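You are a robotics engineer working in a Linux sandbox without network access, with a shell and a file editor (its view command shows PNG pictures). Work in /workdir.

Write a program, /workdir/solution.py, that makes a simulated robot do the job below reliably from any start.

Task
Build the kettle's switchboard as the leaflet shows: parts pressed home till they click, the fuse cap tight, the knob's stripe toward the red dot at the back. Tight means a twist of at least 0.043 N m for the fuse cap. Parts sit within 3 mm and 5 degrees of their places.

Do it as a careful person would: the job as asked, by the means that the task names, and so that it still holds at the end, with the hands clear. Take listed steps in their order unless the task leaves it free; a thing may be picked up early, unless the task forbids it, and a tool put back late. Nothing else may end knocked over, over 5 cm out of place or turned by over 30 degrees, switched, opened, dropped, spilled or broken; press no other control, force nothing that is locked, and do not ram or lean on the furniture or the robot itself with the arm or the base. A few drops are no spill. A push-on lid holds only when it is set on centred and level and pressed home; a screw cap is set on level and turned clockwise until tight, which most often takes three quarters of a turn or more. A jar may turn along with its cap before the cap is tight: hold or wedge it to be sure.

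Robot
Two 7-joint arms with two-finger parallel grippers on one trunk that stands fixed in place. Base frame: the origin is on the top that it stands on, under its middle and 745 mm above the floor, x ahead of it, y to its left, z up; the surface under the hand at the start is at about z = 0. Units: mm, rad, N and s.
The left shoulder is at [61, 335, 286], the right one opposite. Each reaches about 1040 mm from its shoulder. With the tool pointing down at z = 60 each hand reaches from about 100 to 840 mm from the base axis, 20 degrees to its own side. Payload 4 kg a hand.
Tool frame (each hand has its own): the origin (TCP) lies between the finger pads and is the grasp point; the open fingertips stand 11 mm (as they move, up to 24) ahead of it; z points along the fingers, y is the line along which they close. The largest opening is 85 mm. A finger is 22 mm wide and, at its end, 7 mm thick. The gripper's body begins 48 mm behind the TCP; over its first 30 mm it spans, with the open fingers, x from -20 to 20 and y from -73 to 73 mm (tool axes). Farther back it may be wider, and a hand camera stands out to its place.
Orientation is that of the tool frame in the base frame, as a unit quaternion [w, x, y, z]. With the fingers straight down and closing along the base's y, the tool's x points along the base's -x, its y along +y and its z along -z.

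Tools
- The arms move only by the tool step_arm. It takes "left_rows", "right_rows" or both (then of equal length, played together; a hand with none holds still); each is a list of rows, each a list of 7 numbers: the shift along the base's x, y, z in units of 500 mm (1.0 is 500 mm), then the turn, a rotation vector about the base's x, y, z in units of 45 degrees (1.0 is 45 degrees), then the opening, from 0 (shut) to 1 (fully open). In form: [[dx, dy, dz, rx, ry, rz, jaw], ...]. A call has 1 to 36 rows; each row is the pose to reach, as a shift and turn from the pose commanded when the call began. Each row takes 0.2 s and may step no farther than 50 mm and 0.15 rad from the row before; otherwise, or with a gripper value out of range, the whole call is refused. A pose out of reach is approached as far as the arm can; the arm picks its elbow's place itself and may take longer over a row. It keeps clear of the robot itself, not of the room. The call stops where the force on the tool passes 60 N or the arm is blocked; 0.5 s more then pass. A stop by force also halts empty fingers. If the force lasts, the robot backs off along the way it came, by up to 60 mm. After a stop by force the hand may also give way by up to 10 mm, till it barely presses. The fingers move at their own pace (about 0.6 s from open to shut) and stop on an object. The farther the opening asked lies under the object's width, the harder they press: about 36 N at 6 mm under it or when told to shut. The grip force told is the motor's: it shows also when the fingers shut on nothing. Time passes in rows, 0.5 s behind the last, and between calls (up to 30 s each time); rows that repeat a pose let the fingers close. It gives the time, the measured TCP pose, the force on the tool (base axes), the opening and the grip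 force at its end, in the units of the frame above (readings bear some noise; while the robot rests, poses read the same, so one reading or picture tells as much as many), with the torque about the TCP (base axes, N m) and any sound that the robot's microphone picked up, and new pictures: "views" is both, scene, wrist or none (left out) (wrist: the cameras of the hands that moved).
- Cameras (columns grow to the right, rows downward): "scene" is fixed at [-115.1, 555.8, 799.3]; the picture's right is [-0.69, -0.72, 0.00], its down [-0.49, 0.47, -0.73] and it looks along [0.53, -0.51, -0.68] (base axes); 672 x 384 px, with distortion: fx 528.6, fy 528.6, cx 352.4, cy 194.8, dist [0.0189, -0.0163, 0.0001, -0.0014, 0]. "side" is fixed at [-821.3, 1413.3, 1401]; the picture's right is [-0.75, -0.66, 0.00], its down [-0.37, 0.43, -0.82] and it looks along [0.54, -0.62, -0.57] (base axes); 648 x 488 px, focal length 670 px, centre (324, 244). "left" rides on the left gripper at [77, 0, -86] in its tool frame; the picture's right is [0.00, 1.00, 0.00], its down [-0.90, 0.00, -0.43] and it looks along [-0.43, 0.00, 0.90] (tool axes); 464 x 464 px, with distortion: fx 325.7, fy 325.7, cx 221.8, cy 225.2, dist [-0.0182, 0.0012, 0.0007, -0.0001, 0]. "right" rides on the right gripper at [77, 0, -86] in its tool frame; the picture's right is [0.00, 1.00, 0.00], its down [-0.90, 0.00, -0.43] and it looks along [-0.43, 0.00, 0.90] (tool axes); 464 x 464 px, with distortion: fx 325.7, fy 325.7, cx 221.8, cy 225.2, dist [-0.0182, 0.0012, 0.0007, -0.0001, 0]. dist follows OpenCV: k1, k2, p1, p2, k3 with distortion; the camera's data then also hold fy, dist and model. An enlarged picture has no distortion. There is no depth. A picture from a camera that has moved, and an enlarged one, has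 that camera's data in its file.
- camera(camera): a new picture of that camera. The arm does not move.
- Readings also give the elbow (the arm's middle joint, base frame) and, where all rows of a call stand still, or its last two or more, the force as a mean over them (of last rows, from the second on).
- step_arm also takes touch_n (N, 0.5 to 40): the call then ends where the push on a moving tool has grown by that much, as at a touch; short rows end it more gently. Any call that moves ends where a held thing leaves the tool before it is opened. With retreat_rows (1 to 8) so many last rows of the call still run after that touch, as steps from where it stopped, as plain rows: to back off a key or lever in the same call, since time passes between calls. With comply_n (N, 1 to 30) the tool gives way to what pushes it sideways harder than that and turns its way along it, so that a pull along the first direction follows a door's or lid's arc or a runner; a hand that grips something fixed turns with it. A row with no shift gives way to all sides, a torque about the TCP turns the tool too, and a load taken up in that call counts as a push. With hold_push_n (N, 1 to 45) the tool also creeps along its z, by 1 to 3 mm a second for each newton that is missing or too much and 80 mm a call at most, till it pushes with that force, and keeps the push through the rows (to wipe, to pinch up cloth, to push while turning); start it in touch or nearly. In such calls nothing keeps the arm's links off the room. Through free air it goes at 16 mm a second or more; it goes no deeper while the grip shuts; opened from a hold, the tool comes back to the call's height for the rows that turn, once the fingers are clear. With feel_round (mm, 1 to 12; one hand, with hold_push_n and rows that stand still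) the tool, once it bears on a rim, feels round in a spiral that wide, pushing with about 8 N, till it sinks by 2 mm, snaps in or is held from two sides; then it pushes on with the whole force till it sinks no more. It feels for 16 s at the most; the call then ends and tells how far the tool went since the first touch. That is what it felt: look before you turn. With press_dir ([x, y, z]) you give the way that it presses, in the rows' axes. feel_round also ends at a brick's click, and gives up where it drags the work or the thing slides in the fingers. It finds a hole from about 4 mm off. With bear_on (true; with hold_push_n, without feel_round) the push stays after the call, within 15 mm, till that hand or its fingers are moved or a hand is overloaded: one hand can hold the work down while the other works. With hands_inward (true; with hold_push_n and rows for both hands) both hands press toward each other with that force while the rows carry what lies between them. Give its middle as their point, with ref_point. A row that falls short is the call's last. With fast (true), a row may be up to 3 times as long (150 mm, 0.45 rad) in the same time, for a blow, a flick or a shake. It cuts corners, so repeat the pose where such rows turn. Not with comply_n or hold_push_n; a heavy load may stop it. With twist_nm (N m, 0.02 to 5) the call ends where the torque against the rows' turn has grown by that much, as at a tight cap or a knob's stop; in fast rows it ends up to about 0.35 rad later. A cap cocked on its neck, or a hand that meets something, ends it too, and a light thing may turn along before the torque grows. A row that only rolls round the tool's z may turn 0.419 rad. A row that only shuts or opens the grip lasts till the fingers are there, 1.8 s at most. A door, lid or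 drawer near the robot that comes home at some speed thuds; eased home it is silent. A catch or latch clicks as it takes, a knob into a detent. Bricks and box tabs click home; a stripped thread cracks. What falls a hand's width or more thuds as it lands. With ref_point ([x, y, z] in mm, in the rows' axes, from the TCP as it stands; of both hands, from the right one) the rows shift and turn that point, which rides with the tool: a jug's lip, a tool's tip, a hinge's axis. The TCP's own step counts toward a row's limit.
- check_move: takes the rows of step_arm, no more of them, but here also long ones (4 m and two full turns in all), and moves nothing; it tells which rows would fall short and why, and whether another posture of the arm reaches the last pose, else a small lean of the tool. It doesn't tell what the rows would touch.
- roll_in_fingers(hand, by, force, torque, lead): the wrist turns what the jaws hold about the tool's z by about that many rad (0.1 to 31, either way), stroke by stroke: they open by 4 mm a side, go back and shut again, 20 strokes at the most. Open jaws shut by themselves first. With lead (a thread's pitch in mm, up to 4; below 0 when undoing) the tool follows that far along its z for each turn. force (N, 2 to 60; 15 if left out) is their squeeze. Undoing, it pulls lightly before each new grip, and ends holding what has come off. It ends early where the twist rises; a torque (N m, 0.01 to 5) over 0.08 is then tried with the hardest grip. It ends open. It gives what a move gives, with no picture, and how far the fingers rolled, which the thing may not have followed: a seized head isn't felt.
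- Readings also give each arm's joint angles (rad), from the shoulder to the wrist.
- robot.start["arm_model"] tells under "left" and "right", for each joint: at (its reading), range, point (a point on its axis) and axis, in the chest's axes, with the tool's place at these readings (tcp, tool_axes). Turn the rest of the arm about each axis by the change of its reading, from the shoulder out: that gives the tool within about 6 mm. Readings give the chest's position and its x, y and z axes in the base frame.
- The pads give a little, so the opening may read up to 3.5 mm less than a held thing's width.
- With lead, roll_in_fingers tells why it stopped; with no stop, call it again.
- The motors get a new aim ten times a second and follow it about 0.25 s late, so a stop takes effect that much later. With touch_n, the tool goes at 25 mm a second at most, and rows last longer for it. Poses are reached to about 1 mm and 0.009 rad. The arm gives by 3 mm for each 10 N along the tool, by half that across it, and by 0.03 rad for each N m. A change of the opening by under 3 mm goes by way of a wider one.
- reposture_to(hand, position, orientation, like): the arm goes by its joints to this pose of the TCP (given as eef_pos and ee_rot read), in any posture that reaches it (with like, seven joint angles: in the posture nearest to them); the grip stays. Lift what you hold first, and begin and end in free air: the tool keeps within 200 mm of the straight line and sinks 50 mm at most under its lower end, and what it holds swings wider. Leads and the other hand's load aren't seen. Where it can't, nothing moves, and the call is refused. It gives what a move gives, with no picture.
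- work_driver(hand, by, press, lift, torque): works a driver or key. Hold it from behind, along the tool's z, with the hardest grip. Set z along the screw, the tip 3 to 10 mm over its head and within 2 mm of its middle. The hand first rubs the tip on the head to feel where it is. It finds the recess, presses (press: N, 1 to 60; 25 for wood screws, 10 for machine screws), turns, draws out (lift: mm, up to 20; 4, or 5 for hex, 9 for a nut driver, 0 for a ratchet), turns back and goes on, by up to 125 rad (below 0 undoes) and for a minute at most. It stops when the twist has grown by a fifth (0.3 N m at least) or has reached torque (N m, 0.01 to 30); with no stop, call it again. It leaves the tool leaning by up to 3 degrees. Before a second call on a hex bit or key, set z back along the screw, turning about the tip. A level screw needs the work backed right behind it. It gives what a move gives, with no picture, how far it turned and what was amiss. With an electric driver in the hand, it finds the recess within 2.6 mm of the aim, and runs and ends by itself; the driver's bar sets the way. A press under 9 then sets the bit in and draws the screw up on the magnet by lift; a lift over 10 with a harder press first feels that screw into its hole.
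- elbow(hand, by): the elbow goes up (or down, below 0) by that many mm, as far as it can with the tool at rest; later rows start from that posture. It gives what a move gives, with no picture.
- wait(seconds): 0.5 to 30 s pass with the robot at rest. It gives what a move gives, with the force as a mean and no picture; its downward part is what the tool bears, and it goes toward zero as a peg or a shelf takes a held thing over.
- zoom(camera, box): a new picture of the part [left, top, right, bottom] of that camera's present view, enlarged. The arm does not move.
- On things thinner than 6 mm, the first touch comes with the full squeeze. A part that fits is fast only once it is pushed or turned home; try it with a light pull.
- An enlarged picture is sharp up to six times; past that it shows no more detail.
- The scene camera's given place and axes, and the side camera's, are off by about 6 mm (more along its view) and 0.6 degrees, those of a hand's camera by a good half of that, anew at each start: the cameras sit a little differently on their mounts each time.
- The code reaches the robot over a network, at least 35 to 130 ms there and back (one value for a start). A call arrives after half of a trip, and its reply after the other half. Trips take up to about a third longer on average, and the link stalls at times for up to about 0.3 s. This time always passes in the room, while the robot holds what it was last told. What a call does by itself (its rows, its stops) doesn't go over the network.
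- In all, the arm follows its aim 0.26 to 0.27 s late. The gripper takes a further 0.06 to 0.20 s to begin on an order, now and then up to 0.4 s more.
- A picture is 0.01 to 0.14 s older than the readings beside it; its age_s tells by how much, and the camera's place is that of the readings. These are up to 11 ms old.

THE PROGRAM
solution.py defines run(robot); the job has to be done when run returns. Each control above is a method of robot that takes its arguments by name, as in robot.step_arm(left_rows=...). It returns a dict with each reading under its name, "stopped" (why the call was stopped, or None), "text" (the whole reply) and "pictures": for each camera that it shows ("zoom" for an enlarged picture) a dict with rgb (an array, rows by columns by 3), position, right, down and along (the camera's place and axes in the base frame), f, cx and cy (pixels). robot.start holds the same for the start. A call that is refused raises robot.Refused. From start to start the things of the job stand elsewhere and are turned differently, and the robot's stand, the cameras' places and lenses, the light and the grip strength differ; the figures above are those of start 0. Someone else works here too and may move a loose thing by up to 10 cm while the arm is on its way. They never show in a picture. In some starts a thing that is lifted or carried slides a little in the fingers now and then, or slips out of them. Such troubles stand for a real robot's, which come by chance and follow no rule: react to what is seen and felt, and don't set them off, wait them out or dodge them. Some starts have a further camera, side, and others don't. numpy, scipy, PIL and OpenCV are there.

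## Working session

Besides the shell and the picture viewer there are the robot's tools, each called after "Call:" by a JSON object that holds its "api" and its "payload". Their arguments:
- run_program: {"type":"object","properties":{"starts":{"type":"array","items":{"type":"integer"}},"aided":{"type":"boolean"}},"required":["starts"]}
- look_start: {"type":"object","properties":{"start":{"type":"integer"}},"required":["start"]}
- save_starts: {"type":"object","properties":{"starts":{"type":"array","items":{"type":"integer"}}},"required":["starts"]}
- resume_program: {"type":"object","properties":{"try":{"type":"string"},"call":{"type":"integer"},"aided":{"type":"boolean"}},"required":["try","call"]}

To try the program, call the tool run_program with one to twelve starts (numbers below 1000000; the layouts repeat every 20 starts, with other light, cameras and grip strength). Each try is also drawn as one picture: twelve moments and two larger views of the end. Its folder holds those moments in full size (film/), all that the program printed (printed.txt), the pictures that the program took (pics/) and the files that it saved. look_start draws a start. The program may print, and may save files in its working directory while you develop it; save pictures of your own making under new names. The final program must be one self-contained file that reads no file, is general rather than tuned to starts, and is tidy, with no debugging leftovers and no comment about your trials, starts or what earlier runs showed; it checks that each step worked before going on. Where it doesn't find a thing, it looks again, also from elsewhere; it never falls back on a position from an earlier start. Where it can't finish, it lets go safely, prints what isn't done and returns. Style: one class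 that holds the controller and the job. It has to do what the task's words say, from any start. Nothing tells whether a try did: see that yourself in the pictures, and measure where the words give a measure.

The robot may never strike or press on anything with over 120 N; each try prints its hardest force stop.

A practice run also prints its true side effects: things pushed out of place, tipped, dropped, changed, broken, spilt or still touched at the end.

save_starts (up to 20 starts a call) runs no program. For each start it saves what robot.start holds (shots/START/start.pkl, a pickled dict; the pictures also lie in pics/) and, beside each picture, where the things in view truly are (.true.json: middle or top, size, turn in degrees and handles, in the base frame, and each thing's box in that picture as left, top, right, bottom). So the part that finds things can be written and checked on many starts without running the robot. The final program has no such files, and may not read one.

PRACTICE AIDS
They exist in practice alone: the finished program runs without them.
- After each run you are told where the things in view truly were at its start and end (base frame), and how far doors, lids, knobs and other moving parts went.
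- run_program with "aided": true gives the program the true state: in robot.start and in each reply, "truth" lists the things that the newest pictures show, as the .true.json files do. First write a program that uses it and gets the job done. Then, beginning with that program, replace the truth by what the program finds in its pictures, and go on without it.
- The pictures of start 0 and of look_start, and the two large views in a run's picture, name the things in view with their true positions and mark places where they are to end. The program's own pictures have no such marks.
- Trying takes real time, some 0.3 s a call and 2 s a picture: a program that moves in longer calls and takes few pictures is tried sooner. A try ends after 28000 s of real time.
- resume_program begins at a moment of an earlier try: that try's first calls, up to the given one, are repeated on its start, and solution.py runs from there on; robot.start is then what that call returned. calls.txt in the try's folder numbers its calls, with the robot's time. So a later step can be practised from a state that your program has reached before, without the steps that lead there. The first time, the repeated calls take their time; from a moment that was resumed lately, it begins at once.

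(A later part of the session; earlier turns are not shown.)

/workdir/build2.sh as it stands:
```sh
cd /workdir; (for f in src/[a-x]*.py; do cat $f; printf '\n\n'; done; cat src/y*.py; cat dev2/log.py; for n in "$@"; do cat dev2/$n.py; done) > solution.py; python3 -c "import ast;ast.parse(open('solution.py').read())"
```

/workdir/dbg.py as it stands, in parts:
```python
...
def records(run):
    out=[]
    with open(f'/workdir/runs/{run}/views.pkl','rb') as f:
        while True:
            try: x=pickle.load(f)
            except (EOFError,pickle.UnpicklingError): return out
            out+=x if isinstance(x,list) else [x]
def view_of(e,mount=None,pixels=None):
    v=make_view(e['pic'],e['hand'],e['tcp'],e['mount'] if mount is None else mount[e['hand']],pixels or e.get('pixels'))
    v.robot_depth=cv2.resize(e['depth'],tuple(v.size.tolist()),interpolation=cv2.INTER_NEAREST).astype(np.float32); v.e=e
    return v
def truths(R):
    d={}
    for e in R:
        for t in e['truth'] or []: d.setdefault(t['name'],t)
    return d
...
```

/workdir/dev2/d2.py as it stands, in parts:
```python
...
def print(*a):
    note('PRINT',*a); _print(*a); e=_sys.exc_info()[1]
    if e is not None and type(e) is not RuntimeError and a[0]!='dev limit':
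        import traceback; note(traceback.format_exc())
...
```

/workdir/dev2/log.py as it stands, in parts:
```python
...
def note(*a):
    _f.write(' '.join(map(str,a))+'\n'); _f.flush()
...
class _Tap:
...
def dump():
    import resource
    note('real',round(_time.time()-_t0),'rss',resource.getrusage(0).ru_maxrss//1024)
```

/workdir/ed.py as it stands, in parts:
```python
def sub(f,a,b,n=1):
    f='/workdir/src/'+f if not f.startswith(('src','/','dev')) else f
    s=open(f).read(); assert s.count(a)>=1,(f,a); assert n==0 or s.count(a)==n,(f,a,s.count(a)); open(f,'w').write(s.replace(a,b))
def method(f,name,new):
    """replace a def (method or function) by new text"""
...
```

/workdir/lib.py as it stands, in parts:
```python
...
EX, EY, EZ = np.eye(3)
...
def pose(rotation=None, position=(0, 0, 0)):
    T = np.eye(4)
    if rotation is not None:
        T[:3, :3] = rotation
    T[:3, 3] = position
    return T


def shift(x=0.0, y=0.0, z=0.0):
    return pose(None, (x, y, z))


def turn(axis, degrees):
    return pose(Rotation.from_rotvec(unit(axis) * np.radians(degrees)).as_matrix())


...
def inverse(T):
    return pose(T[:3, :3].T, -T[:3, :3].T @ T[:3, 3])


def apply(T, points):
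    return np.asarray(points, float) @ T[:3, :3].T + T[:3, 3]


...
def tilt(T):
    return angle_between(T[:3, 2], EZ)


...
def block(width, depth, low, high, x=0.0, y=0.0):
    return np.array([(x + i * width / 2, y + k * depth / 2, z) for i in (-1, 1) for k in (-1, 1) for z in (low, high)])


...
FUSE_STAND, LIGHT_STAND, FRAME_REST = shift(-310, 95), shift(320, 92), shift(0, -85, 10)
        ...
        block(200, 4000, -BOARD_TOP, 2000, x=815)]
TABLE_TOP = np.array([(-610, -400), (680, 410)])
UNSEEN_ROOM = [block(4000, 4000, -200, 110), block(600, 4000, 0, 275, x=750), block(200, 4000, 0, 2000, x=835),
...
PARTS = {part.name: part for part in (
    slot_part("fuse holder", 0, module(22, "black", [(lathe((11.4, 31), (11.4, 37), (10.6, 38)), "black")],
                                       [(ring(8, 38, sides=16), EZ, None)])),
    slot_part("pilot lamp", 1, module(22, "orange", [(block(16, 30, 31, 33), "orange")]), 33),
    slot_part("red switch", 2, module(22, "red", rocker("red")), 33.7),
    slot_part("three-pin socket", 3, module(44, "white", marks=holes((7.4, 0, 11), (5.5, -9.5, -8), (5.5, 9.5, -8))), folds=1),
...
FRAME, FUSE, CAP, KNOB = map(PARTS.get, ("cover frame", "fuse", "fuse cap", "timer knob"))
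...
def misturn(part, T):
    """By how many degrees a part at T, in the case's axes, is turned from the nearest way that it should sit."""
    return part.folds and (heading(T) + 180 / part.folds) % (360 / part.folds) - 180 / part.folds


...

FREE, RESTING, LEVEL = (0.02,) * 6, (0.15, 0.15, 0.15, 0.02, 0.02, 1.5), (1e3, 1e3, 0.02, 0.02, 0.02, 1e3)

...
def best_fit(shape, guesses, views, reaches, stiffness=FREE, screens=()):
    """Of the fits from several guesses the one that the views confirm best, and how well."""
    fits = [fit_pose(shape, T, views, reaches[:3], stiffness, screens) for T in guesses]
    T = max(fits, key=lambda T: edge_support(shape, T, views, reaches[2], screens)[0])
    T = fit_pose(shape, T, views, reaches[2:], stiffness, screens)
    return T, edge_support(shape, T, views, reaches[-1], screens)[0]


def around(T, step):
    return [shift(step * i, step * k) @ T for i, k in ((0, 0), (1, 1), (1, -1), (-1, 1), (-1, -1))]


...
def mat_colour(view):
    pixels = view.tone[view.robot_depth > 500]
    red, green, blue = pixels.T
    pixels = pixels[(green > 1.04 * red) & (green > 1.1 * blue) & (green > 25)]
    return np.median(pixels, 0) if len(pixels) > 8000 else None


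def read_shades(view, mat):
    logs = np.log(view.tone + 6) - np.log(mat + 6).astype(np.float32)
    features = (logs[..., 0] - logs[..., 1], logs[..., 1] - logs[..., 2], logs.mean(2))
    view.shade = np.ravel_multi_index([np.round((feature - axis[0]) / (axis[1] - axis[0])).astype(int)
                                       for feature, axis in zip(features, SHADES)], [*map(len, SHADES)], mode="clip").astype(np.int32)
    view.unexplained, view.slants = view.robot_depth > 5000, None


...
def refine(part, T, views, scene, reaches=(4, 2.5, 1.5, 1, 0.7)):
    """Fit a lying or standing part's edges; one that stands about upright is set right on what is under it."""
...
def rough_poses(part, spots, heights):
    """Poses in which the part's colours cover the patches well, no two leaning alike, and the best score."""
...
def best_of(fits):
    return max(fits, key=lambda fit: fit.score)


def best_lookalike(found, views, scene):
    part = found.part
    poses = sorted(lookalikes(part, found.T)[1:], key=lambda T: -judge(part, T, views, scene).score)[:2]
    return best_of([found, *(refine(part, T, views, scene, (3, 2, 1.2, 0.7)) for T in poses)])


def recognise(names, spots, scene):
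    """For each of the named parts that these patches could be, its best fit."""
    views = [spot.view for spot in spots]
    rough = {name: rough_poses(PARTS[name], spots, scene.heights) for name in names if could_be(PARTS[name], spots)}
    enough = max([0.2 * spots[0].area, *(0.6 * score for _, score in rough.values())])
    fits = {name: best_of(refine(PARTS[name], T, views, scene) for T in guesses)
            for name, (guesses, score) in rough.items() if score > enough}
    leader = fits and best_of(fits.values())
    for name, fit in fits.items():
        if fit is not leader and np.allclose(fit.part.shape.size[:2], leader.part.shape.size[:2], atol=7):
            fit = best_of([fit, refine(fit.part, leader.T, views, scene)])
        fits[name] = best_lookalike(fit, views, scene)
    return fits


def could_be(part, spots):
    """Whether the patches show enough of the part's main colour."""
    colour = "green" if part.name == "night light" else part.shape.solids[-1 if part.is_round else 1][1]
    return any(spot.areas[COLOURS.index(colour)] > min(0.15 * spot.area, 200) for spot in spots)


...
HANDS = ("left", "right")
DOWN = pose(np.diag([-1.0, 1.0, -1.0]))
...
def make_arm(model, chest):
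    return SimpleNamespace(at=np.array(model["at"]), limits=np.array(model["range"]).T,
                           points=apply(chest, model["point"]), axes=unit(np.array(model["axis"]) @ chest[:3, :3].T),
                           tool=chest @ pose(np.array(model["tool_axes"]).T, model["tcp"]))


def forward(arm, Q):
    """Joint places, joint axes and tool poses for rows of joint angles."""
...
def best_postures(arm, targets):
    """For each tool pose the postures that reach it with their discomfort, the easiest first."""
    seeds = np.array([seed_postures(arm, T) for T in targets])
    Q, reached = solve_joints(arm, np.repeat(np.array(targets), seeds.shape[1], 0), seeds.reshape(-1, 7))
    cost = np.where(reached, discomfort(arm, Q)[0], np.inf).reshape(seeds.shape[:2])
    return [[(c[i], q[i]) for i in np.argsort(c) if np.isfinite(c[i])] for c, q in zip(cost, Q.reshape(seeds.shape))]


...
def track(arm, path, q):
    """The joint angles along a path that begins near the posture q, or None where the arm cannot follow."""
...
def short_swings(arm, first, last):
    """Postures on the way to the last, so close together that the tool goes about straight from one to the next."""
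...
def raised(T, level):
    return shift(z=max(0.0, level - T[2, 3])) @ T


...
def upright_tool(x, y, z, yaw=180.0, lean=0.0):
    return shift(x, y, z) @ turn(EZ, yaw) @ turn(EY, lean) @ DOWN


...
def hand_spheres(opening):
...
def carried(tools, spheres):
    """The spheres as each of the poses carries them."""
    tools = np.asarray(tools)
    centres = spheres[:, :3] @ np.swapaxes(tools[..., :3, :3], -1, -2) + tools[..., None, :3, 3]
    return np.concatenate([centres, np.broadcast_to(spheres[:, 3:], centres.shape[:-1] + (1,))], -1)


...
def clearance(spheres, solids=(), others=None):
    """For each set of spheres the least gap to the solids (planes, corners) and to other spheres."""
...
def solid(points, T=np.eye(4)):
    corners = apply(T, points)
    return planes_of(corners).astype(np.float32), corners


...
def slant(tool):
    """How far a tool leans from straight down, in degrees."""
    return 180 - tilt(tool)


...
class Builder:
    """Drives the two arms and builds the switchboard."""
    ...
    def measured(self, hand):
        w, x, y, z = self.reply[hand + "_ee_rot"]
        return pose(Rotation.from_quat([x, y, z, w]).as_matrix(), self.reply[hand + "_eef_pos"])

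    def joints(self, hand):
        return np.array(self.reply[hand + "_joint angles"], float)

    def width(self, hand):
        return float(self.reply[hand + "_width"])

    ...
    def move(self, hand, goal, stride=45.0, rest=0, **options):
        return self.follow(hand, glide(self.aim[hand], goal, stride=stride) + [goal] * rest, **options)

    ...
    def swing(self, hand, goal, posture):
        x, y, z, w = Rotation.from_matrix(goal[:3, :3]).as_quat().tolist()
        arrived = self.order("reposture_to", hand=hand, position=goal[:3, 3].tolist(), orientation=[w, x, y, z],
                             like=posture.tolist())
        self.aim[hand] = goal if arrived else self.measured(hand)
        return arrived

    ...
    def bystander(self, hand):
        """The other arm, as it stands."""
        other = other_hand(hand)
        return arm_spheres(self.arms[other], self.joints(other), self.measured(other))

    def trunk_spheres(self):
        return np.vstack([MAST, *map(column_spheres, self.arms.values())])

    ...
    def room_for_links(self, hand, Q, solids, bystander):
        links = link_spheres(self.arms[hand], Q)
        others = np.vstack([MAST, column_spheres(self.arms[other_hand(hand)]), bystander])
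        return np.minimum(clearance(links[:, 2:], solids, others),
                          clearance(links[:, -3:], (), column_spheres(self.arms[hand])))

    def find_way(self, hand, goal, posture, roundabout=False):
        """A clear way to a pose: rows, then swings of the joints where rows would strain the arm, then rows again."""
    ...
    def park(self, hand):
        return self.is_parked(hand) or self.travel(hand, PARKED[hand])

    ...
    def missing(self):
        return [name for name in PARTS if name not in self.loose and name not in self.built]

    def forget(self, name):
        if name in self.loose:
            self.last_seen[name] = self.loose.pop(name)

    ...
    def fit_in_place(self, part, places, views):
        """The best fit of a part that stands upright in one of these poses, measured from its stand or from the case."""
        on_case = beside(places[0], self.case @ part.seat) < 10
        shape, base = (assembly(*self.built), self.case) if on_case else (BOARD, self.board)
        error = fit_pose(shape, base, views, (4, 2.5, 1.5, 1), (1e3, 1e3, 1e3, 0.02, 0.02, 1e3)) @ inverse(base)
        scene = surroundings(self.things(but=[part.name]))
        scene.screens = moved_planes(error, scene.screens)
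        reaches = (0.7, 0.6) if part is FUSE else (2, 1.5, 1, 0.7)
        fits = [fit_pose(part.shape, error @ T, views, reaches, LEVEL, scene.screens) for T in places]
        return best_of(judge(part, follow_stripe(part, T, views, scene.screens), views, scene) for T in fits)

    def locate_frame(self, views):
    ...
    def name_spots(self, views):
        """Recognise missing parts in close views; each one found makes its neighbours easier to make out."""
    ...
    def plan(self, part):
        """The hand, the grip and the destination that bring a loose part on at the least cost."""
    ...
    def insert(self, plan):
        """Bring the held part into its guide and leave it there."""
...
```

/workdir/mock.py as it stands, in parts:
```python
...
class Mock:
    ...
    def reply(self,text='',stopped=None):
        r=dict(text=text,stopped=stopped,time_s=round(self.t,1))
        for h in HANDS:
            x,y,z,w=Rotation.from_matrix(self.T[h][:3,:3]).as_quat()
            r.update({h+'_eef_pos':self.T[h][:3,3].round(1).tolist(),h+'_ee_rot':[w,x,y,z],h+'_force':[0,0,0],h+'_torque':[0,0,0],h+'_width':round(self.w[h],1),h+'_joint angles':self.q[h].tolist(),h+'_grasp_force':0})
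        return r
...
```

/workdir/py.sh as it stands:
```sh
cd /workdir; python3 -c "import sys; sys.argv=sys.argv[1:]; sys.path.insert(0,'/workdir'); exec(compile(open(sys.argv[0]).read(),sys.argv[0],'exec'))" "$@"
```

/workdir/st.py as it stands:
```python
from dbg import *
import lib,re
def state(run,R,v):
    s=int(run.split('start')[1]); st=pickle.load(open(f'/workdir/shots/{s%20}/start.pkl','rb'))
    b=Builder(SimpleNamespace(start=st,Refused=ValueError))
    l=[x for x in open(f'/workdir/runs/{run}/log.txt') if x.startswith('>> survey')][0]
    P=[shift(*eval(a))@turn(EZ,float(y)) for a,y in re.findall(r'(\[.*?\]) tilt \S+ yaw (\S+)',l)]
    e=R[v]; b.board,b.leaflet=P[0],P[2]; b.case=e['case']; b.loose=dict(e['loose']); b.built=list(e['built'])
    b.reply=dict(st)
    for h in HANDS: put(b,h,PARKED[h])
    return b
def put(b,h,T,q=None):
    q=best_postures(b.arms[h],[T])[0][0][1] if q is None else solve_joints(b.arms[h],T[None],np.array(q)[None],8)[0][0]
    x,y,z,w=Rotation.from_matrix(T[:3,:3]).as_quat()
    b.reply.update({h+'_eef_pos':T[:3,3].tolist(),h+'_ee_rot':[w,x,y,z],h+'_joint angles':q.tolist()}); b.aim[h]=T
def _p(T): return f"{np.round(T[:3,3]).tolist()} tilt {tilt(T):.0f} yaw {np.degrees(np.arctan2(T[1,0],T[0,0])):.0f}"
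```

```bash
cd /workdir; cat > /tmp/e9.py <<'EOF'
import sys; sys.path.insert(0,'/workdir')
from ed import *
sub('b_things.py',"TABLE_TOP = np.array([(-610, -400), (680, 410)])","TABLE_TOP = np.array([(-615, -380), (615, 355)])")
sub('c1_pictures.py',"FREE, RESTING, LEVEL = (0.02,) * 6, (0.15, 0.15, 0.15, 0.02, 0.02, 1.5), (1e3, 1e3, 0.02, 0.02, 0.02, 1e3)",
"FREE, RESTING = (0.02,) * 6, (0.15, 0.15, 0.15, 0.02, 0.02, 1.5)\nLEVEL, SLIDING = (1e3, 1e3, 0.02, 0.02, 0.02, 1e3), (1e3, 1e3, 1e3, 0.02, 0.02, 1e3)")
sub('y2_search.py',"(4, 2.5, 1.5, 1), (1e3, 1e3, 1e3, 0.02, 0.02, 1e3))","(4, 2.5, 1.5, 1), SLIDING)")
method('c2_find.py','recognise','''
def line_up(found, views, scene):
    """Copies of the views, each shifted by the few mm that make it agree with the others about a part's place."""
    places = [best_fit(found.part.shape, around(found.T, 2), [view], (4, 2.5, 1.5, 1), SLIDING, scene.screens)[0] for view in views]
    return [SimpleNamespace(**{**vars(view), "T": shift(*(found.T - T)[:3, 3]) @ view.T}) for view, T in zip(views, places)]


def recognise(names, spots, scene):
    """For each of the named parts that these patches could be, its best fit."""
    views = [spot.view for spot in spots]
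    rough = {name: rough_poses(PARTS[name], spots, scene.heights) for name in names if could_be(PARTS[name], spots)}
    enough = max([0.2 * spots[0].area, *(0.6 * score for _, score in rough.values())])
    fits = {name: best_of(refine(PARTS[name], T, views, scene) for T in guesses)
            for name, (guesses, score) in rough.items() if score > enough}
    if fits and len(views) > 1:
        views = line_up(best_of(fits.values()), views, scene)
        fits = {name: best_of(refine(fit.part, T, views, scene) for T in (fit.T, *rough[name][0])) for name, fit in fits.items()}
    leader = fits and best_of(fits.values())
    for name, fit in fits.items():
        if fit is not leader and np.allclose(fit.part.shape.size[:2], leader.part.shape.size[:2], atol=7):
            fit = best_of([fit, refine(fit.part, leader.T, views, scene)])
        fits[name] = best_lookalike(fit, views, scene)
    return fits
''')
EOF
python3 /tmp/e9.py; cat > /tmp/rec.py <<'EOF'
from st import *
from st import _p
import lib
for run in sys.argv[1:]:
    R=records(run); mat={h:mat_colour(view_of([e for e in R if e['hand']==h][0])) for h in HANDS}
    first=[e['n'] for e in R if e['who']=='look_at_part'][0]; R=[e for e in R if e['n']<first]
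    b=state(run,R,len(R)-1); b.mat=mat; tr=truths(R); V=[]; W=[]
    b.loose={k:v for k,v in b.loose.items() if k in('fuse',)}
    for e in R:
        if e['who']=='scan':
            v=view_of(e); read_shades(v,mat[v.hand]); v.aim=e['point']; (W if e['point'] is None else V).append(v)
    t=time.time(); b.last_seen[FRAME.name]=b.board@FRAME_REST; b.locate_frame(W)
    S={}; _i=lib.identify
    def ident(*a):
        f=_i(*a); S.update(f); return f
    lib.identify=ident; b.name_spots(V); lib.identify=_i; out=[]
    for name,T in b.loose.items():
        x=tr.get(name); p=PARTS[name]
        if not x: out.append(name+' ?'); continue
        d=np.linalg.norm(apply(T,p.shape.middle)-x['centre']); dt=tilt(T)-x.get('tilt',0); dy=misturn(p,turn(EZ,-x['yaw'])@T) if tilt(T)<30 else 0
        if d>3.5 or abs(dt)>6 or abs(dy)>5 or (name in S and S[name].support<.5): out.append(f"{name} d{d:.0f} t{dt:.0f}/{x.get('tilt',0)} y{dy:.0f} s{S[name].support if name in S else 0:.2f}")
    print(run,round(time.time()-t),'missing',b.missing(),'|','; '.join(out),flush=True)
EOF
(sh py.sh /tmp/rec.py 024_start13 023_start2 023_start5 023_start7 023_start8 023_start10 023_start11 > /tmp/a.txt 2>&1 &  sleep 3; sh py.sh /tmp/rec.py 024_start1 024_start12 024_start3 024_start4 024_start6 024_start14 > /tmp/b.txt 2>&1; wait); cat /tmp/a.txt /tmp/b.txt
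```

```text
024_start13 47 missing [] | pilot lamp d4 t0/0 y0 s0.64; fuse holder d5 t0/0 y0 s0.54; fuse cap d2 t164/0 y0 s0.55
023_start2 62 missing [] | 
023_start5 55 missing [] | fuse holder d4 t0/0 y1 s0.69; fuse cap d4 t0/0 y0 s0.69
023_start7 57 missing [] | 
023_start8 51 missing [] | 
023_start10 53 missing [] | 
023_start11 45 missing [] | white switch d8 t-19/84 y0 s0.55
024_start1 60 missing [] | 
024_start12 45 missing [] | 
024_start3 52 missing [] | 
024_start4 50 missing [] | 
024_start6 48 missing [] | 
024_start14 58 missing [] | 
```

```bash
cd /workdir; cat > dev2/x1.py <<'EOF'
def run(robot):
    b=Builder(robot); h='left'; arm=b.arms[h]; rnd=np.random.default_rng(int(abs(b.measured(h)[0,3])*10))
    for hand in HANDS: b.move(hand, raised(b.aim[hand], 330))
    for hand in HANDS*2: b.park(hand)
    others=np.vstack([b.trunk_spheres(),b.bystander(h)]); out=[]
    def to(q,tag):
        now=b.joints(h); T=forward(arm,q[None])[2][0]; Q=np.linspace(now,q,20); tools=forward(arm,Q)[2]; P=tools[:,:3,3]
        stray=np.linalg.norm(P-np.linspace(P[0],P[-1],20),axis=1).max(); sink=P[[0,-1],2].min()-P[:,2].min()
        cl=clearance(carried(tools,hand_spheres(85)),(),others).min()
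        try: b.swing(h,T,q); ok=True
        except robot.Refused: ok=False
        got=b.joints(h); out.append((now,q,got,ok,b.reply['time_s']))
        print(tag,'OK ' if ok else 'REF',now.round(2),'->',q.round(2),f'stray {stray:.0f} sink {sink:.0f} cl {cl:.0f}',('dq %.2f'%np.abs(got-q).max()) if ok else '',b.reply['time_s'])
        return ok
    A=np.array([1.2,0.6,-0.4,1.8,-2.3,-0.6,-0.2])
    goal=shift(380.6,-195.2,141.7)@turn(EZ,90)@turn(EY,15)@DOWN
    B=np.array([0.8,0.7,-0.4,1.3,0.3,1.3,0.4])
    def home(q):
        if not to(q,'home'):
            for s in short_swings(arm,b.joints(h),q): to(s,'home2')
    if b.measured(h)[0,3]>0 and rnd.random()<2:
        to(np.array([0.8,0.7,-0.4,1.1,0.3,1.4,0.4]),'a'); to(np.array([1.0,0.6,-0.4,1.4,-1.1,0.3,0.2]),'a'); to(np.array([1.1,0.5,-0.6,1.7,-2.5,-0.8,0.0]),'a'); to(A,'a')
        for f in (1,.7,.5,.4,.3,.2):
            if to(A+(B-A)*f,f'f{f}'): home(A)
    for i in range(60):
        for _ in range(200):
            T=upright_tool(rnd.uniform(150,420),rnd.uniform(-250,450),rnd.uniform(150,330),rnd.uniform(0,360),rnd.uniform(-60,60))@turn(EZ,rnd.choice([0,90,180,270]))
            c=best_postures(arm,[T])[0][:5]
            if not c: continue
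            q=c[rnd.integers(len(c))][1]; Q=np.linspace(b.joints(h),q,30); tools=forward(arm,Q)[2]
            sol=[solid(block(4000,4000,-200,100)),solid(block(600,4000,0,275,x=800))]
            if clearance(carried(tools,hand_spheres(85)),sol,others).min()>20 and b.room_for_links(h,Q,sol,b.bystander(h)).min()>15: break
        if i%2 and to(q,f'{i} direct'): continue
        for s in short_swings(arm,b.joints(h),q):
            if not to(s,f'{i} chop'):
                to(q,f'{i} rest'); break
    _pickle.dump(out,open('sw.pkl','wb'))
EOF
sed -i 's/        print(tag/        note("SW",tag/' dev2/x1.py; sh build2.sh x1
```

```text
(no output)
```

Call:
{"api": "run_program", "payload": {"starts": [3,9], "aided": true}}

```text
start 3: the program ran to its end; ended at 458 s after 83 calls; force stops 0; side effects: none; picture: runs/025_start3/film.png
truly, at the start (base frame, mm): fuse middle [435.0, 200.0, 27.0], turned -90.0 degrees; fuse holder middle [152.0, -46.0, 19.0], turned 142.0 degrees; pilot lamp middle [505.0, -479.0, 21.0], turned 71.0 degrees; red switch middle [387.0, -305.0, 26.0], turned 130.0 degrees; three-pin socket middle [517.0, 275.0, 16.0], turned -17.0 degrees; white switch middle [199.0, 109.0, 26.0], turned 60.0 degrees; two-pin socket middle [340.0, 284.0, 20.0], turned 66.0 degrees; timer unit middle [165.0, -235.0, 25.0], turned -112.0 degrees; cover frame middle [255.0, -110.0, 24.0], turned -90.0 degrees; fuse cap middle [337.0, 134.0, 20.0], turned 55.0 degrees; timer knob middle [398.0, -418.0, 18.0], turned 133.0 degrees; night light middle [193.0, -429.0, 34.0], turned 103.0 degrees; switchboard case middle [380.0, -110.0, 34.0], turned -90.0 degrees; leaflet middle [610.0, -210.0, 133.0], turned -90.0 degrees; green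 work board middle [340.0, -110.0, 14.0], turned -90.0 degrees
truly, at the end (base frame, mm): fuse middle [435.0, 200.0, 27.0], turned -90.0 degrees; fuse holder middle [152.0, -46.0, 19.0], turned 142.0 degrees; pilot lamp middle [505.0, -479.0, 21.0], turned 71.0 degrees; red switch middle [387.0, -305.0, 26.0], turned 130.0 degrees; three-pin socket middle [517.0, 275.0, 16.0], turned -17.0 degrees; white switch middle [199.0, 109.0, 26.0], turned 60.0 degrees; two-pin socket middle [340.0, 284.0, 20.0], turned 66.0 degrees; timer unit middle [165.0, -235.0, 25.0], turned -112.0 degrees; cover frame middle [255.0, -110.0, 24.0], turned -90.0 degrees; fuse cap middle [337.0, 134.0, 20.0], turned 55.0 degrees; timer knob middle [398.0, -418.0, 18.0], turned 133.0 degrees; night light middle [193.0, -429.0, 34.0], turned 103.0 degrees; green work board middle [340.0, -110.0, 14.0], turned -90.0 degrees; switchboard case middle [380.0, -110.0, 34.0], turned -90.0 degrees

start 9: the program ran to its end; ended at 519 s after 88 calls; force stops 0; side effects: none; picture: runs/025_start9/film.png
truly, at the start (base frame, mm): fuse middle [385.0, 200.0, 27.0], turned -90.0 degrees; fuse holder middle [433.0, 153.0, 28.0], turned -99.0 degrees; pilot lamp middle [505.0, -469.0, 17.0], turned 56.0 degrees; red switch middle [227.0, -266.0, 26.0], turned -65.0 degrees; three-pin socket middle [98.0, -184.0, 16.0], turned -105.0 degrees; white switch middle [163.0, 115.0, 26.0], turned 164.0 degrees; two-pin socket middle [302.0, 281.0, 20.0], turned -131.0 degrees; timer unit middle [290.0, -459.0, 30.0], turned 57.0 degrees; cover frame middle [205.0, -110.0, 24.0], turned -90.0 degrees; fuse cap middle [338.0, 159.0, 20.0], turned 144.0 degrees; timer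 knob middle [338.0, -394.0, 18.0], turned -26.0 degrees; night light middle [426.0, -301.0, 34.0], turned -81.0 degrees; switchboard case middle [330.0, -110.0, 34.0], turned -90.0 degrees; green work board middle [290.0, -110.0, 14.0], turned -90.0 degrees; leaflet middle [560.0, -210.0, 133.0], turned -90.0 degrees
truly, at the end (base frame, mm): fuse middle [385.0, 200.0, 27.0], turned -90.0 degrees; fuse holder middle [433.0, 153.0, 28.0], turned -99.0 degrees; pilot lamp middle [505.0, -469.0, 17.0], turned 56.0 degrees; red switch middle [227.0, -266.0, 26.0], turned -65.0 degrees; three-pin socket middle [98.0, -184.0, 16.0], turned -105.0 degrees; white switch middle [163.0, 115.0, 26.0], turned 164.0 degrees; two-pin socket middle [302.0, 281.0, 20.0], turned -131.0 degrees; timer unit middle [290.0, -459.0, 30.0], turned 57.0 degrees; cover frame middle [205.0, -110.0, 24.0], turned -90.0 degrees; fuse cap middle [338.0, 159.0, 20.0], turned 144.0 degrees; timer knob middle [338.0, -394.0, 18.0], turned -26.0 degrees; night light middle [426.0, -301.0, 34.0], turned -81.0 degrees
```

```bash
cd /workdir; grep "^SW" runs/025_start3/log.txt | head -16 | tr -s ' ' | cut -c4-; echo; cat runs/025_start*/log.txt | grep "^SW" | awk '{print $3,$4}' | sort | uniq -c | sort -rn | head -6; cat runs/025_start*/log.txt | grep "^SW.*REF" | tr -s ' ' | cut -c4- | head -50; grep -h REFUSED runs/025*/log.txt | sort | uniq -c
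```

```text
a OK [-0.6 0.02 0.14 1.8 -0. 1.33 0.75] -> [ 0.8 0.7 -0.4 1.1 0.3 1.4 0.4] stray 183 sink 0 cl 40 dq 0.01 18.2
a OK [ 0.8 0.7 -0.39 1.1 0.3 1.4 0.4 ] -> [ 1. 0.6 -0.4 1.4 -1.1 0.3 0.2] stray 93 sink 2 cl 18 dq 0.03 23.0
a OK [ 0.98 0.6 -0.43 1.4 -1.08 0.29 0.18] -> [ 1.1 0.5 -0.6 1.7 -2.5 -0.8 0. ] stray 104 sink 0 cl 18 dq 0.01 27.8
a OK [ 1.11 0.5 -0.59 1.7 -2.51 -0.8 0.01] -> [ 1.2 0.6 -0.4 1.8 -2.3 -0.6 -0.2] stray 4 sink 0 cl 40 dq 0.02 29.2
f1 OK [ 1.19 0.6 -0.42 1.8 -2.29 -0.61 -0.21] -> [ 0.8 0.7 -0.4 1.3 0.3 1.3 0.4] stray 281 sink 0 cl -14 dq 0.01 37.5
home OK [ 0.8 0.7 -0.39 1.3 0.3 1.3 0.4 ] -> [ 1.2 0.6 -0.4 1.8 -2.3 -0.6 -0.2] stray 281 sink 0 cl -15 dq 0.02 45.7
f0.7 REF [ 1.19 0.6 -0.41 1.8 -2.28 -0.6 -0.21] -> [ 0.92 0.67 -0.4 1.45 -0.48 0.73 0.22] stray 157 sink 0 cl -15 45.7
f0.5 REF [ 1.19 0.6 -0.41 1.8 -2.28 -0.6 -0.21] -> [ 1. 0.65 -0.4 1.55 -1. 0.35 0.1 ] stray 83 sink 0 cl -7 45.7
f0.4 REF [ 1.19 0.6 -0.41 1.8 -2.28 -0.6 -0.21] -> [ 1.04 0.64 -0.4 1.6 -1.26 0.16 0.04] stray 54 sink 0 cl -6 45.7
f0.3 REF [ 1.19 0.6 -0.41 1.8 -2.28 -0.6 -0.21] -> [ 1.08 0.63 -0.4 1.65 -1.52 -0.03 -0.02] stray 31 sink 0 cl -3 45.7
f0.2 OK [ 1.19 0.6 -0.41 1.8 -2.28 -0.6 -0.21] -> [ 1.12 0.62 -0.4 1.7 -1.78 -0.22 -0.08] stray 14 sink 0 cl 4 dq 0.04 48.1
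home OK [ 1.12 0.62 -0.39 1.7 -1.82 -0.22 -0.04] -> [ 1.2 0.6 -0.4 1.8 -2.3 -0.6 -0.2] stray 13 sink 0 cl 4 dq 0.03 50.3
0 chop OK [ 1.18 0.6 -0.42 1.81 -2.27 -0.6 -0.22] -> [ 0.32 0.3 -0.26 2.25 -1.76 0.4 -0.84] stray 64 sink 0 cl 40 dq 0.00 59.9
1 direct OK [ 0.32 0.3 -0.26 2.26 -1.76 0.4 -0.83] -> [-0.35 -0.13 -0.23 2.01 0.01 1.41 -2.88] stray 101 sink 0 cl 40 dq 0.01 66.6
2 chop OK [-0.34 -0.13 -0.22 2.01 0.01 1.41 -2.88] -> [-1.41 0.47 -0.15 2.33 -0.69 1.07 -1.93] stray 30 sink 0 cl 40 dq 0.04 70.2
3 direct OK [-1.38 0.47 -0.11 2.34 -0.7 1.08 -1.9 ] -> [ 0.45 0.03 -0.11 1.93 -0.04 1.29 -0.37] stray 27 sink 0 cl 40 dq 0.10 75.9

     73 chop OK
     60 direct OK
     18 OK [
      6 REF [
      1 OK [-1.23
      1 OK [-0.6
f0.7 REF [ 1.19 0.6 -0.41 1.8 -2.28 -0.6 -0.21] -> [ 0.92 0.67 -0.4 1.45 -0.48 0.73 0.22] stray 157 sink 0 cl -15 45.7
f0.5 REF [ 1.19 0.6 -0.41 1.8 -2.28 -0.6 -0.21] -> [ 1. 0.65 -0.4 1.55 -1. 0.35 0.1 ] stray 83 sink 0 cl -7 45.7
f0.4 REF [ 1.19 0.6 -0.41 1.8 -2.28 -0.6 -0.21] -> [ 1.04 0.64 -0.4 1.6 -1.26 0.16 0.04] stray 54 sink 0 cl -6 45.7
f0.3 REF [ 1.19 0.6 -0.41 1.8 -2.28 -0.6 -0.21] -> [ 1.08 0.63 -0.4 1.65 -1.52 -0.03 -0.02] stray 31 sink 0 cl -3 45.7
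f0.7 REF [ 1.2 0.6 -0.4 1.81 -2.29 -0.59 -0.21] -> [ 0.92 0.67 -0.4 1.45 -0.48 0.73 0.22] stray 156 sink 0 cl -16 47.7
f0.4 REF [ 1.2 0.6 -0.41 1.8 -2.29 -0.61 -0.21] -> [ 1.04 0.64 -0.4 1.6 -1.26 0.16 0.04] stray 55 sink 0 cl -8 56.9
      6 REFUSED reposture_to swing<to it found no way there; nothing moved
```

```bash
cd /workdir; cat > /tmp/w3.py <<'EOF'
from st import *
from st import _p
run='024_start3'; R=records(run); idx={e['n']:i for i,e in enumerate(R)}
b=state(run,R,idx[222]); part=PARTS['timer unit']; e=R[idx[222]]; h='left'
put(b,h,view_of(e).tool,e['joints'])
p=b.plan(part); print(p.hand,p.first_posture.round(2),p.second_posture.round(2),p.cost); arm=b.arms[h]; print(arm.limits)
tool=b.loose[part.name]@p.grasp
put(b,h,shift(z=30)@tool,[1.3,0.7,-0.3,1.8,-2.2,-0.4,-0.3]); b.opening[h]=0; b.reply[h+'_width']=p.width
b.held=SimpleNamespace(hand=h,part=part,T=inverse(p.grasp)); b.forget(part.name)
goal=shift(z=62)@b.case@p.goal.seat@p.grasp
w=b.find_way(h,goal,p.second_posture); now=track(arm,w[0],b.joints(h))[-1]
others=np.vstack([b.trunk_spheres(),b.bystander(h)])
for T,q in w[1]:
    Q=np.linspace(now,q,20); tools=forward(arm,Q)[2]; P=tools[:,:3,3]
    print(now.round(2),q.round(2),_p(T),np.linalg.norm(P-np.linspace(P[0],P[-1],20),axis=1).max(),P[[0,-1],2].min()-P[:,2].min(),clearance(carried(tools,hand_spheres(40)),(),others).round(),b.room_for_links(h,Q,[],b.bystander(h)).min()); now=q
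for T in (tool,goal): print([(round(c,2),q.round(1).tolist()) for c,q in best_postures(arm,[T])[0]])
EOF
sh py.sh /tmp/w3.py
```

```text
left [ 1.27  0.67 -0.32  1.87 -2.14 -0.42 -0.39] [ 0.98  0.71  0.09  1.44 -0.3   0.81 -2.3 ] 1.1287638409196559
[[-3.054 -2.199 -3.054  0.035 -3.054 -2.042 -3.054]
 [ 3.054  2.199  3.054  2.531  3.054  2.042  3.054]]
[ 1.21  0.62 -0.4   1.77 -2.32 -0.54 -0.16] [ 1.1   0.67 -0.15  1.58 -1.31  0.15 -1.25] [262.0, -379.0, 225.0] tilt 129 yaw 65 49.48187049461259 0.0 [40. 40. 36. 34. 34. 35. 38. 40. 40. 40. 40. 40. 40. 40. 40. 40. 40. 40. 40. 40.] 40.0
[ 1.1   0.67 -0.15  1.58 -1.31  0.15 -1.25] [ 0.99  0.72  0.09  1.39 -0.29  0.84 -2.33] [381.0, -195.0, 142.0] tilt 165 yaw 90 50.47593208561535 0.0 [40. 40. 40. 40. 40. 40. 40. 40. 40. 40. 40. 40. 40. 40. 40. 40. 40. 40. 40. 40.] 40.0
[(np.float64(0.18), [1.3, 0.8, -0.2, 1.8, -2.1, -0.3, -0.5]), (np.float64(0.19), [1.4, 0.8, -0.1, 1.8, -2.2, -0.3, -0.3]), (np.float64(0.2), [1.7, 0.8, 0.3, 1.8, -0.3, 0.2, -2.4]), (np.float64(0.2), [1.7, 0.8, 0.3, 1.8, -0.3, 0.2, -2.4]), (np.float64(0.2), [1.7, 0.8, 0.3, 1.8, -0.3, 0.2, -2.4]), (np.float64(0.22), [1.8, 0.8, 0.5, 1.9, -0.7, 0.2, -2.0]), (np.float64(0.22), [1.5, 0.7, 0.0, 1.8, -2.4, -0.2, -0.1]), (np.float64(0.23), [1.8, 0.8, 0.5, 1.9, -0.9, 0.3, -1.9]), (np.float64(0.25), [1.2, 0.8, -0.3, 1.8, 1.2, 0.4, 2.6]), (np.float64(0.33), [1.8, 0.8, 0.4, 1.9, 2.4, -0.2, 1.2]), (np.float64(0.33), [1.8, 0.8, 0.5, 1.9, 2.4, -0.2, 1.2]), (np.float64(0.34), [1.8, 0.8, 0.6, 1.9, 2.2, -0.3, 1.4])]
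[(np.float64(0.13), [1.0, 0.7, 0.1, 1.4, -0.3, 0.8, -2.3]), (np.float64(0.13), [0.9, 0.7, -0.0, 1.4, -0.2, 0.8, -2.4]), (np.float64(0.14), [0.9, 0.7, -0.0, 1.4, -0.2, 0.8, -2.4]), (np.float64(0.14), [1.0, 0.7, 0.2, 1.4, -0.4, 0.9, -2.3]), (np.float64(0.16), [1.1, 0.7, 0.3, 1.4, -0.5, 0.9, -2.2]), (np.float64(0.3), [1.2, 0.7, 0.4, 1.4, 2.6, -0.9, 1.0]), (np.float64(0.3), [1.2, 0.7, 0.4, 1.4, 2.6, -0.9, 1.0]), (np.float64(0.39), [0.6, 0.9, -0.8, 1.4, -2.6, -0.9, 0.2]), (np.float64(0.39), [0.6, 0.9, -0.8, 1.4, -2.6, -0.9, 0.2])]
```

```bash
cd /workdir; cat > dev2/x1.py <<'EOF'
def run(robot):
    st=dict(robot.start); st0=_pickle.load(open('/workdir/shots/3/start.pkl','rb')) if 'arm_model' not in st else st
    b=Builder.__new__(Builder); b.robot=_Tap(robot); b.reply=st; b.sounds=[]; b.held=None
    chest=pose(np.array(st0["chest axes"]).T,st0["chest position"]); b.arms={h:make_arm(st0['arm_model'][h],chest) for h in HANDS}
    b.aim={h:b.measured(h) for h in HANDS}; b.opening={'left':0,'right':85}
    h='left'; arm=b.arms[h]; rnd=np.random.default_rng(1)
    others=np.vstack([b.trunk_spheres(),b.bystander(h)]); out=[]
    def to(q,tag):
        q=np.array(q); now=b.joints(h); T=forward(arm,q[None])[2][0]; Q=np.linspace(now,q,20); tools=forward(arm,Q)[2]; P=tools[:,:3,3]
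        stray=np.linalg.norm(P-np.linspace(P[0],P[-1],20),axis=1).max(); sink=P[[0,-1],2].min()-P[:,2].min()
        cl=clearance(carried(tools,hand_spheres(40)),(),others).min(); t0=b.reply['time_s']
        try: b.swing(h,T,q); ok=True
        except robot.Refused: ok=False
        got=b.joints(h); out.append((now,q,got,ok,b.reply['time_s']))
        note('SW',tag,'OK ' if ok else 'REF',now.round(2),'->',q.round(2),f'stray {stray:.0f} sink {sink:.0f} cl {cl:.0f} slant {slant(tools[0]):.0f} {max(map(slant,tools)):.0f} {slant(T):.0f}',('dq %.2f'%np.abs(got-q).max()) if ok else '',round(b.reply['time_s']-t0,1),b.width(h))
        return ok
    A=b.joints(h); B=np.array([0.99,0.72,0.09,1.39,-0.29,0.84,-2.33])
    for f in (.5,.1,.2,.3,.4,.6,.7,.8,1):
        if to(A+(B-A)*f,f'f{f}'): to(A,'home')
    b.move(h,shift(60,60,120)@b.aim[h])
    for i in range(50):
        for _ in range(200):
            T=upright_tool(rnd.uniform(150,420),rnd.uniform(-250,450),rnd.uniform(150,330),rnd.uniform(0,360),rnd.uniform(-60,60))@turn(EZ,rnd.choice([0,90,180,270]))
            c=best_postures(arm,[T])[0][:7]
            if not c: continue
            q=c[rnd.integers(len(c))][1]; Q=np.linspace(b.joints(h),q,30); tools=forward(arm,Q)[2]
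            sol=[solid(block(4000,4000,-200,100)),solid(block(600,4000,0,275,x=800))]
            if clearance(carried(tools,hand_spheres(85)),sol,others).min()>20 and b.room_for_links(h,Q,sol,b.bystander(h)).min()>15: break
        if i%3==1 and to(q,f'{i} direct'): continue
        for s in short_swings(arm,b.joints(h),q):
            if not to(s,f'{i} chop'):
                to(q,f'{i} rest'); break
    _pickle.dump(out,open('sw.pkl','wb'))
EOF
sh build2.sh x1
```

```text
(no output)
```

Call:
{"api": "resume_program", "payload": {"try": "runs/024_start3", "call": 227, "aided": true}}

```text
start 3: the program ran to its end; ended at 655 s after 135 calls; force stops 0; side effects: sb timer is still touched; picture: runs/026_start3/film.png
truly, at the start (base frame, mm): fuse middle [435.0, 200.0, 27.0], turned -90.0 degrees; fuse holder middle [152.0, -46.0, 19.0], turned 142.0 degrees; pilot lamp middle [505.0, -479.0, 21.0], turned 71.0 degrees; red switch middle [387.0, -305.0, 26.0], turned 130.0 degrees; three-pin socket middle [517.0, 275.0, 16.0], turned -17.0 degrees; white switch middle [199.0, 109.0, 26.0], turned 60.0 degrees; two-pin socket middle [340.0, 284.0, 20.0], turned 66.0 degrees; timer unit middle [165.0, -235.0, 25.0], turned -112.0 degrees; cover frame middle [255.0, -110.0, 24.0], turned -90.0 degrees; fuse cap middle [337.0, 134.0, 20.0], turned 55.0 degrees; timer knob middle [398.0, -418.0, 18.0], turned 133.0 degrees; night light middle [193.0, -429.0, 34.0], turned 103.0 degrees; switchboard case middle [380.0, -110.0, 34.0], turned -90.0 degrees; leaflet middle [610.0, -210.0, 133.0], turned -90.0 degrees; green work board middle [340.0, -110.0, 14.0], turned -90.0 degrees
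truly, at the end (base frame, mm): fuse middle [435.0, 200.0, 27.0], turned -90.0 degrees; fuse holder middle [380.0, -9.0, 58.0], turned 90.0 degrees; pilot lamp middle [380.0, -32.0, 56.0], turned 90.0 degrees; red switch middle [380.0, -54.0, 56.0], turned -90.0 degrees; three-pin socket middle [380.0, -88.0, 55.0], turned -90.0 degrees; white switch middle [380.0, -122.0, 56.0], turned 89.0 degrees; two-pin socket middle [380.0, -157.0, 68.0], turned -91.0 degrees; timer unit middle [271.0, -173.0, 228.0], turned 45.0 degrees; cover frame middle [255.0, -110.0, 24.0], turned -90.0 degrees; fuse cap middle [337.0, 134.0, 20.0], turned 55.0 degrees; timer knob middle [398.0, -418.0, 18.0], turned 133.0 degrees; night light middle [193.0, -429.0, 34.0], turned 103.0 degrees; switchboard case middle [380.0, -110.0, 34.0], turned -90.0 degrees; green work board middle [340.0, -110.0, 14.0], turned -90.0 degrees; leaflet middle [610.0, -210.0, 133.0], turned -90.0 degrees
```

```bash
cd /workdir; L=$(ls -d runs/026*)/log.txt; grep "^SW" $L | head -16 | tr -s ' ' | cut -c4-; echo; grep "^SW" $L | awk '{print $3,$4}' | sort | uniq -c | sort -rn | head -6; grep "^SW.*REF" $L| tr -s ' ' | cut -c4- | tail -20
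```

```text
f0.5 REF [ 1.2 0.63 -0.42 1.76 -2.32 -0.57 -0.17] -> [ 1.09 0.68 -0.17 1.57 -1.31 0.14 -1.25] stray 50 sink 0 cl 33 slant 23 51 51 0.0 40.0
f0.1 OK [ 1.2 0.63 -0.42 1.76 -2.32 -0.57 -0.17] -> [ 1.18 0.64 -0.37 1.72 -2.12 -0.43 -0.39] stray 2 sink 0 cl 33 slant 23 33 33 dq 0.02 1.4 40.0
home OK [ 1.18 0.64 -0.36 1.72 -2.14 -0.42 -0.36] -> [ 1.2 0.63 -0.42 1.76 -2.32 -0.57 -0.17] stray 2 sink 0 cl 33 slant 33 33 23 dq 0.05 1.3 40.0
f0.2 OK [ 1.17 0.64 -0.47 1.76 -2.28 -0.58 -0.2 ] -> [ 1.15 0.65 -0.32 1.68 -1.92 -0.29 -0.6 ] stray 8 sink 0 cl 33 slant 23 41 41 dq 0.02 2.0 40.0
home OK [ 1.15 0.65 -0.33 1.69 -1.89 -0.29 -0.62] -> [ 1.2 0.63 -0.42 1.76 -2.32 -0.57 -0.17] stray 8 sink 0 cl 33 slant 41 41 23 dq 0.04 2.0 40.0
f0.3 OK [ 1.17 0.64 -0.46 1.76 -2.29 -0.58 -0.19] -> [ 1.13 0.66 -0.27 1.65 -1.71 -0.14 -0.82] stray 18 sink 0 cl 33 slant 23 47 47 dq 0.01 2.7 40.0
home OK [ 1.13 0.66 -0.28 1.64 -1.72 -0.15 -0.81] -> [ 1.2 0.63 -0.42 1.76 -2.32 -0.57 -0.17] stray 17 sink 0 cl 33 slant 47 47 23 dq 0.04 2.6 40.0
f0.4 REF [ 1.18 0.64 -0.46 1.76 -2.29 -0.58 -0.2 ] -> [ 1.11 0.67 -0.22 1.61 -1.51 -0. -1.03] stray 32 sink 0 cl 33 slant 23 51 51 0.0 40.0
f0.6 REF [ 1.18 0.64 -0.46 1.76 -2.29 -0.58 -0.2 ] -> [ 1.07 0.68 -0.11 1.54 -1.1 0.28 -1.47] stray 72 sink 0 cl 33 slant 23 51 49 0.0 40.0
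f0.7 REF [ 1.18 0.64 -0.46 1.76 -2.29 -0.58 -0.2 ] -> [ 1.05 0.69 -0.06 1.5 -0.9 0.42 -1.68] stray 99 sink 0 cl 33 slant 23 51 44 0.0 40.0
f0.8 REF [ 1.18 0.64 -0.46 1.76 -2.29 -0.58 -0.2 ] -> [ 1.03 0.7 -0.01 1.46 -0.7 0.56 -1.9 ] stray 128 sink 0 cl 32 slant 23 51 36 0.0 40.0
f1 REF [ 1.18 0.64 -0.46 1.76 -2.29 -0.58 -0.2 ] -> [ 0.99 0.72 0.09 1.39 -0.29 0.84 -2.33] stray 192 sink 0 cl 33 slant 23 51 15 0.0 40.0
0 chop OK [ 0.8 0.41 -0.72 1.74 -2.56 -0.78 0.21] -> [ 0.78 0.46 -0.43 1.63 -1.26 -1.01 0.43] stray 54 sink 0 cl 40 slant 23 80 80 dq 0.03 4.8 40.0
0 chop OK [ 0.81 0.46 -0.4 1.64 -1.26 -1. 0.42] -> [ 0.77 0.52 -0.15 1.53 0.04 -1.24 0.66] stray 63 sink 0 cl 40 slant 80 134 134 dq 0.01 4.5 40.0
0 chop OK [ 0.78 0.52 -0.14 1.53 0.03 -1.24 0.65] -> [ 0.76 0.58 0.13 1.43 1.34 -1.47 0.88] stray 67 sink 0 cl 40 slant 134 135 96 dq 0.03 4.6 40.0
0 chop OK [ 0.74 0.58 0.1 1.42 1.35 -1.46 0.87] -> [ 0.75 0.64 0.42 1.33 2.64 -1.7 1.1 ] stray 69 sink 0 cl 40 slant 95 95 30 dq 0.02 4.5 40.0

     53 chop OK
     26 chop REF
     25 rest REF
     12 direct REF
      6 REF [
      6 OK [
29 rest REF [ 0.48 -0.11 -0.22 2.16 -1.86 -0.67 -1.52] -> [ 0.21 -0.06 -0.63 1.95 0.23 1.59 0.62] stray 299 sink 36 cl 40 slant 60 67 25 0.0 40.0
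31 direct REF [ 1.25 0.5 0.04 2.22 0.28 -0.59 -1.73] -> [-1.29 -0.71 -1.01 2.32 2.58 -1.24 -2.21] stray 256 sink 0 cl 40 slant 57 78 5 0.0 40.0
33 chop REF [ 1.16 0.17 -0.15 2.3 -1.87 -0.75 -0.57] -> [ 1. 0.11 -0.04 2.19 -0.94 0.13 -0.98] stray 53 sink 0 cl 40 slant 45 49 44 0.0 40.0
33 rest REF [ 1.16 0.17 -0.15 2.3 -1.87 -0.75 -0.57] -> [ 0.84 0.06 0.06 2.08 -0.01 1.01 -1.39] stray 199 sink 3 cl 40 slant 45 49 0 0.0 40.0
34 direct REF [ 1.16 0.17 -0.15 2.3 -1.87 -0.75 -0.57] -> [ 0.74 0.25 0.4 2.08 -1.11 0.99 0.5 ] stray 84 sink 6 cl 40 slant 45 45 44 0.0 40.0
34 chop REF [ 1.16 0.17 -0.15 2.3 -1.87 -0.75 -0.57] -> [ 0.74 0.25 0.4 2.08 -1.11 0.99 0.5 ] stray 84 sink 6 cl 40 slant 45 45 44 0.0 40.0
34 rest REF [ 1.16 0.17 -0.15 2.3 -1.87 -0.75 -0.57] -> [ 0.74 0.25 0.4 2.08 -1.11 0.99 0.5 ] stray 84 sink 6 cl 40 slant 45 45 44 0.0 40.0
37 direct REF [ 1.44 0.53 -0.23 1.39 -2.41 -1.19 -0.02] -> [-0.23 0.06 -0.03 1.77 0. 1.32 -1.94] stray 424 sink 0 cl 40 slant 33 74 0 0.0 40.0
37 chop REF [ 1.44 0.53 -0.23 1.39 -2.41 -1.19 -0.02] -> [ 0.6 0.29 -0.13 1.58 -1.2 0.06 -0.98] stray 116 sink 0 cl 40 slant 33 74 72 0.0 40.0
37 rest REF [ 1.44 0.53 -0.23 1.39 -2.41 -1.19 -0.02] -> [-0.23 0.06 -0.03 1.77 0. 1.32 -1.94] stray 424 sink 0 cl 40 slant 33 74 0 0.0 40.0
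41 chop REF [ 1.59 0.23 -0.1 2.4 -2.29 -0.86 -0.89] -> [ 0.79 -0.08 -0.07 2.29 -1.17 0.11 -1.16] stray 67 sink 0 cl 40 slant 35 51 51 0.0 40.0
41 rest REF [ 1.59 0.23 -0.1 2.4 -2.29 -0.86 -0.89] -> [-0.01 -0.39 -0.04 2.17 -0.05 1.08 -1.44] stray 270 sink 0 cl 40 slant 35 51 16 0.0 40.0
42 chop REF [ 1.66 -0.17 0.3 2.41 -1.13 -0.15 -0.92] -> [ 1.85 -0.58 0.81 2.42 -0.03 0.54 -0.88] stray 47 sink 0 cl 40 slant 55 56 42 0.0 40.0
42 rest REF [ 1.66 -0.17 0.3 2.41 -1.13 -0.15 -0.92] -> [ 1.85 -0.58 0.81 2.42 -0.03 0.54 -0.88] stray 47 sink 0 cl 40 slant 55 56 42 0.0 40.0
43 direct REF [ 1.66 -0.17 0.3 2.41 -1.13 -0.15 -0.92] -> [ 1.24 0.43 0.26 1.71 0.12 0.8 -2.4 ] stray 98 sink 0 cl 40 slant 55 55 17 0.0 40.0
43 chop REF [ 1.66 -0.17 0.3 2.41 -1.13 -0.15 -0.92] -> [ 1.24 0.43 0.26 1.71 0.12 0.8 -2.4 ] stray 98 sink 0 cl 40 slant 55 55 17 0.0 40.0
43 rest REF [ 1.66 -0.17 0.3 2.41 -1.13 -0.15 -0.92] -> [ 1.24 0.43 0.26 1.71 0.12 0.8 -2.4 ] stray 98 sink 0 cl 40 slant 55 55 17 0.0 40.0
44 chop REF [ 1.66 -0.17 0.3 2.41 -1.13 -0.15 -0.92] -> [ 1.29 0.22 0.04 1.84 -0.48 0.52 -0.59] stray 41 sink 0 cl 40 slant 55 55 37 0.0 40.0
44 rest REF [ 1.66 -0.17 0.3 2.41 -1.13 -0.15 -0.92] -> [ 0.92 0.61 -0.22 1.26 0.16 1.2 -0.26] stray 142 sink 0 cl 40 slant 55 55 5 0.0 40.0
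45 chop REF [ 1.66 -0.17 0.3 2.41 -1.13 -0.15 -0.92] -> [ 1.42 0.28 0.07 2.01 -0.19 0.71 -0.98] stray 66 sink 0 cl 40 slant 55 55 11 0.0 40.0
```

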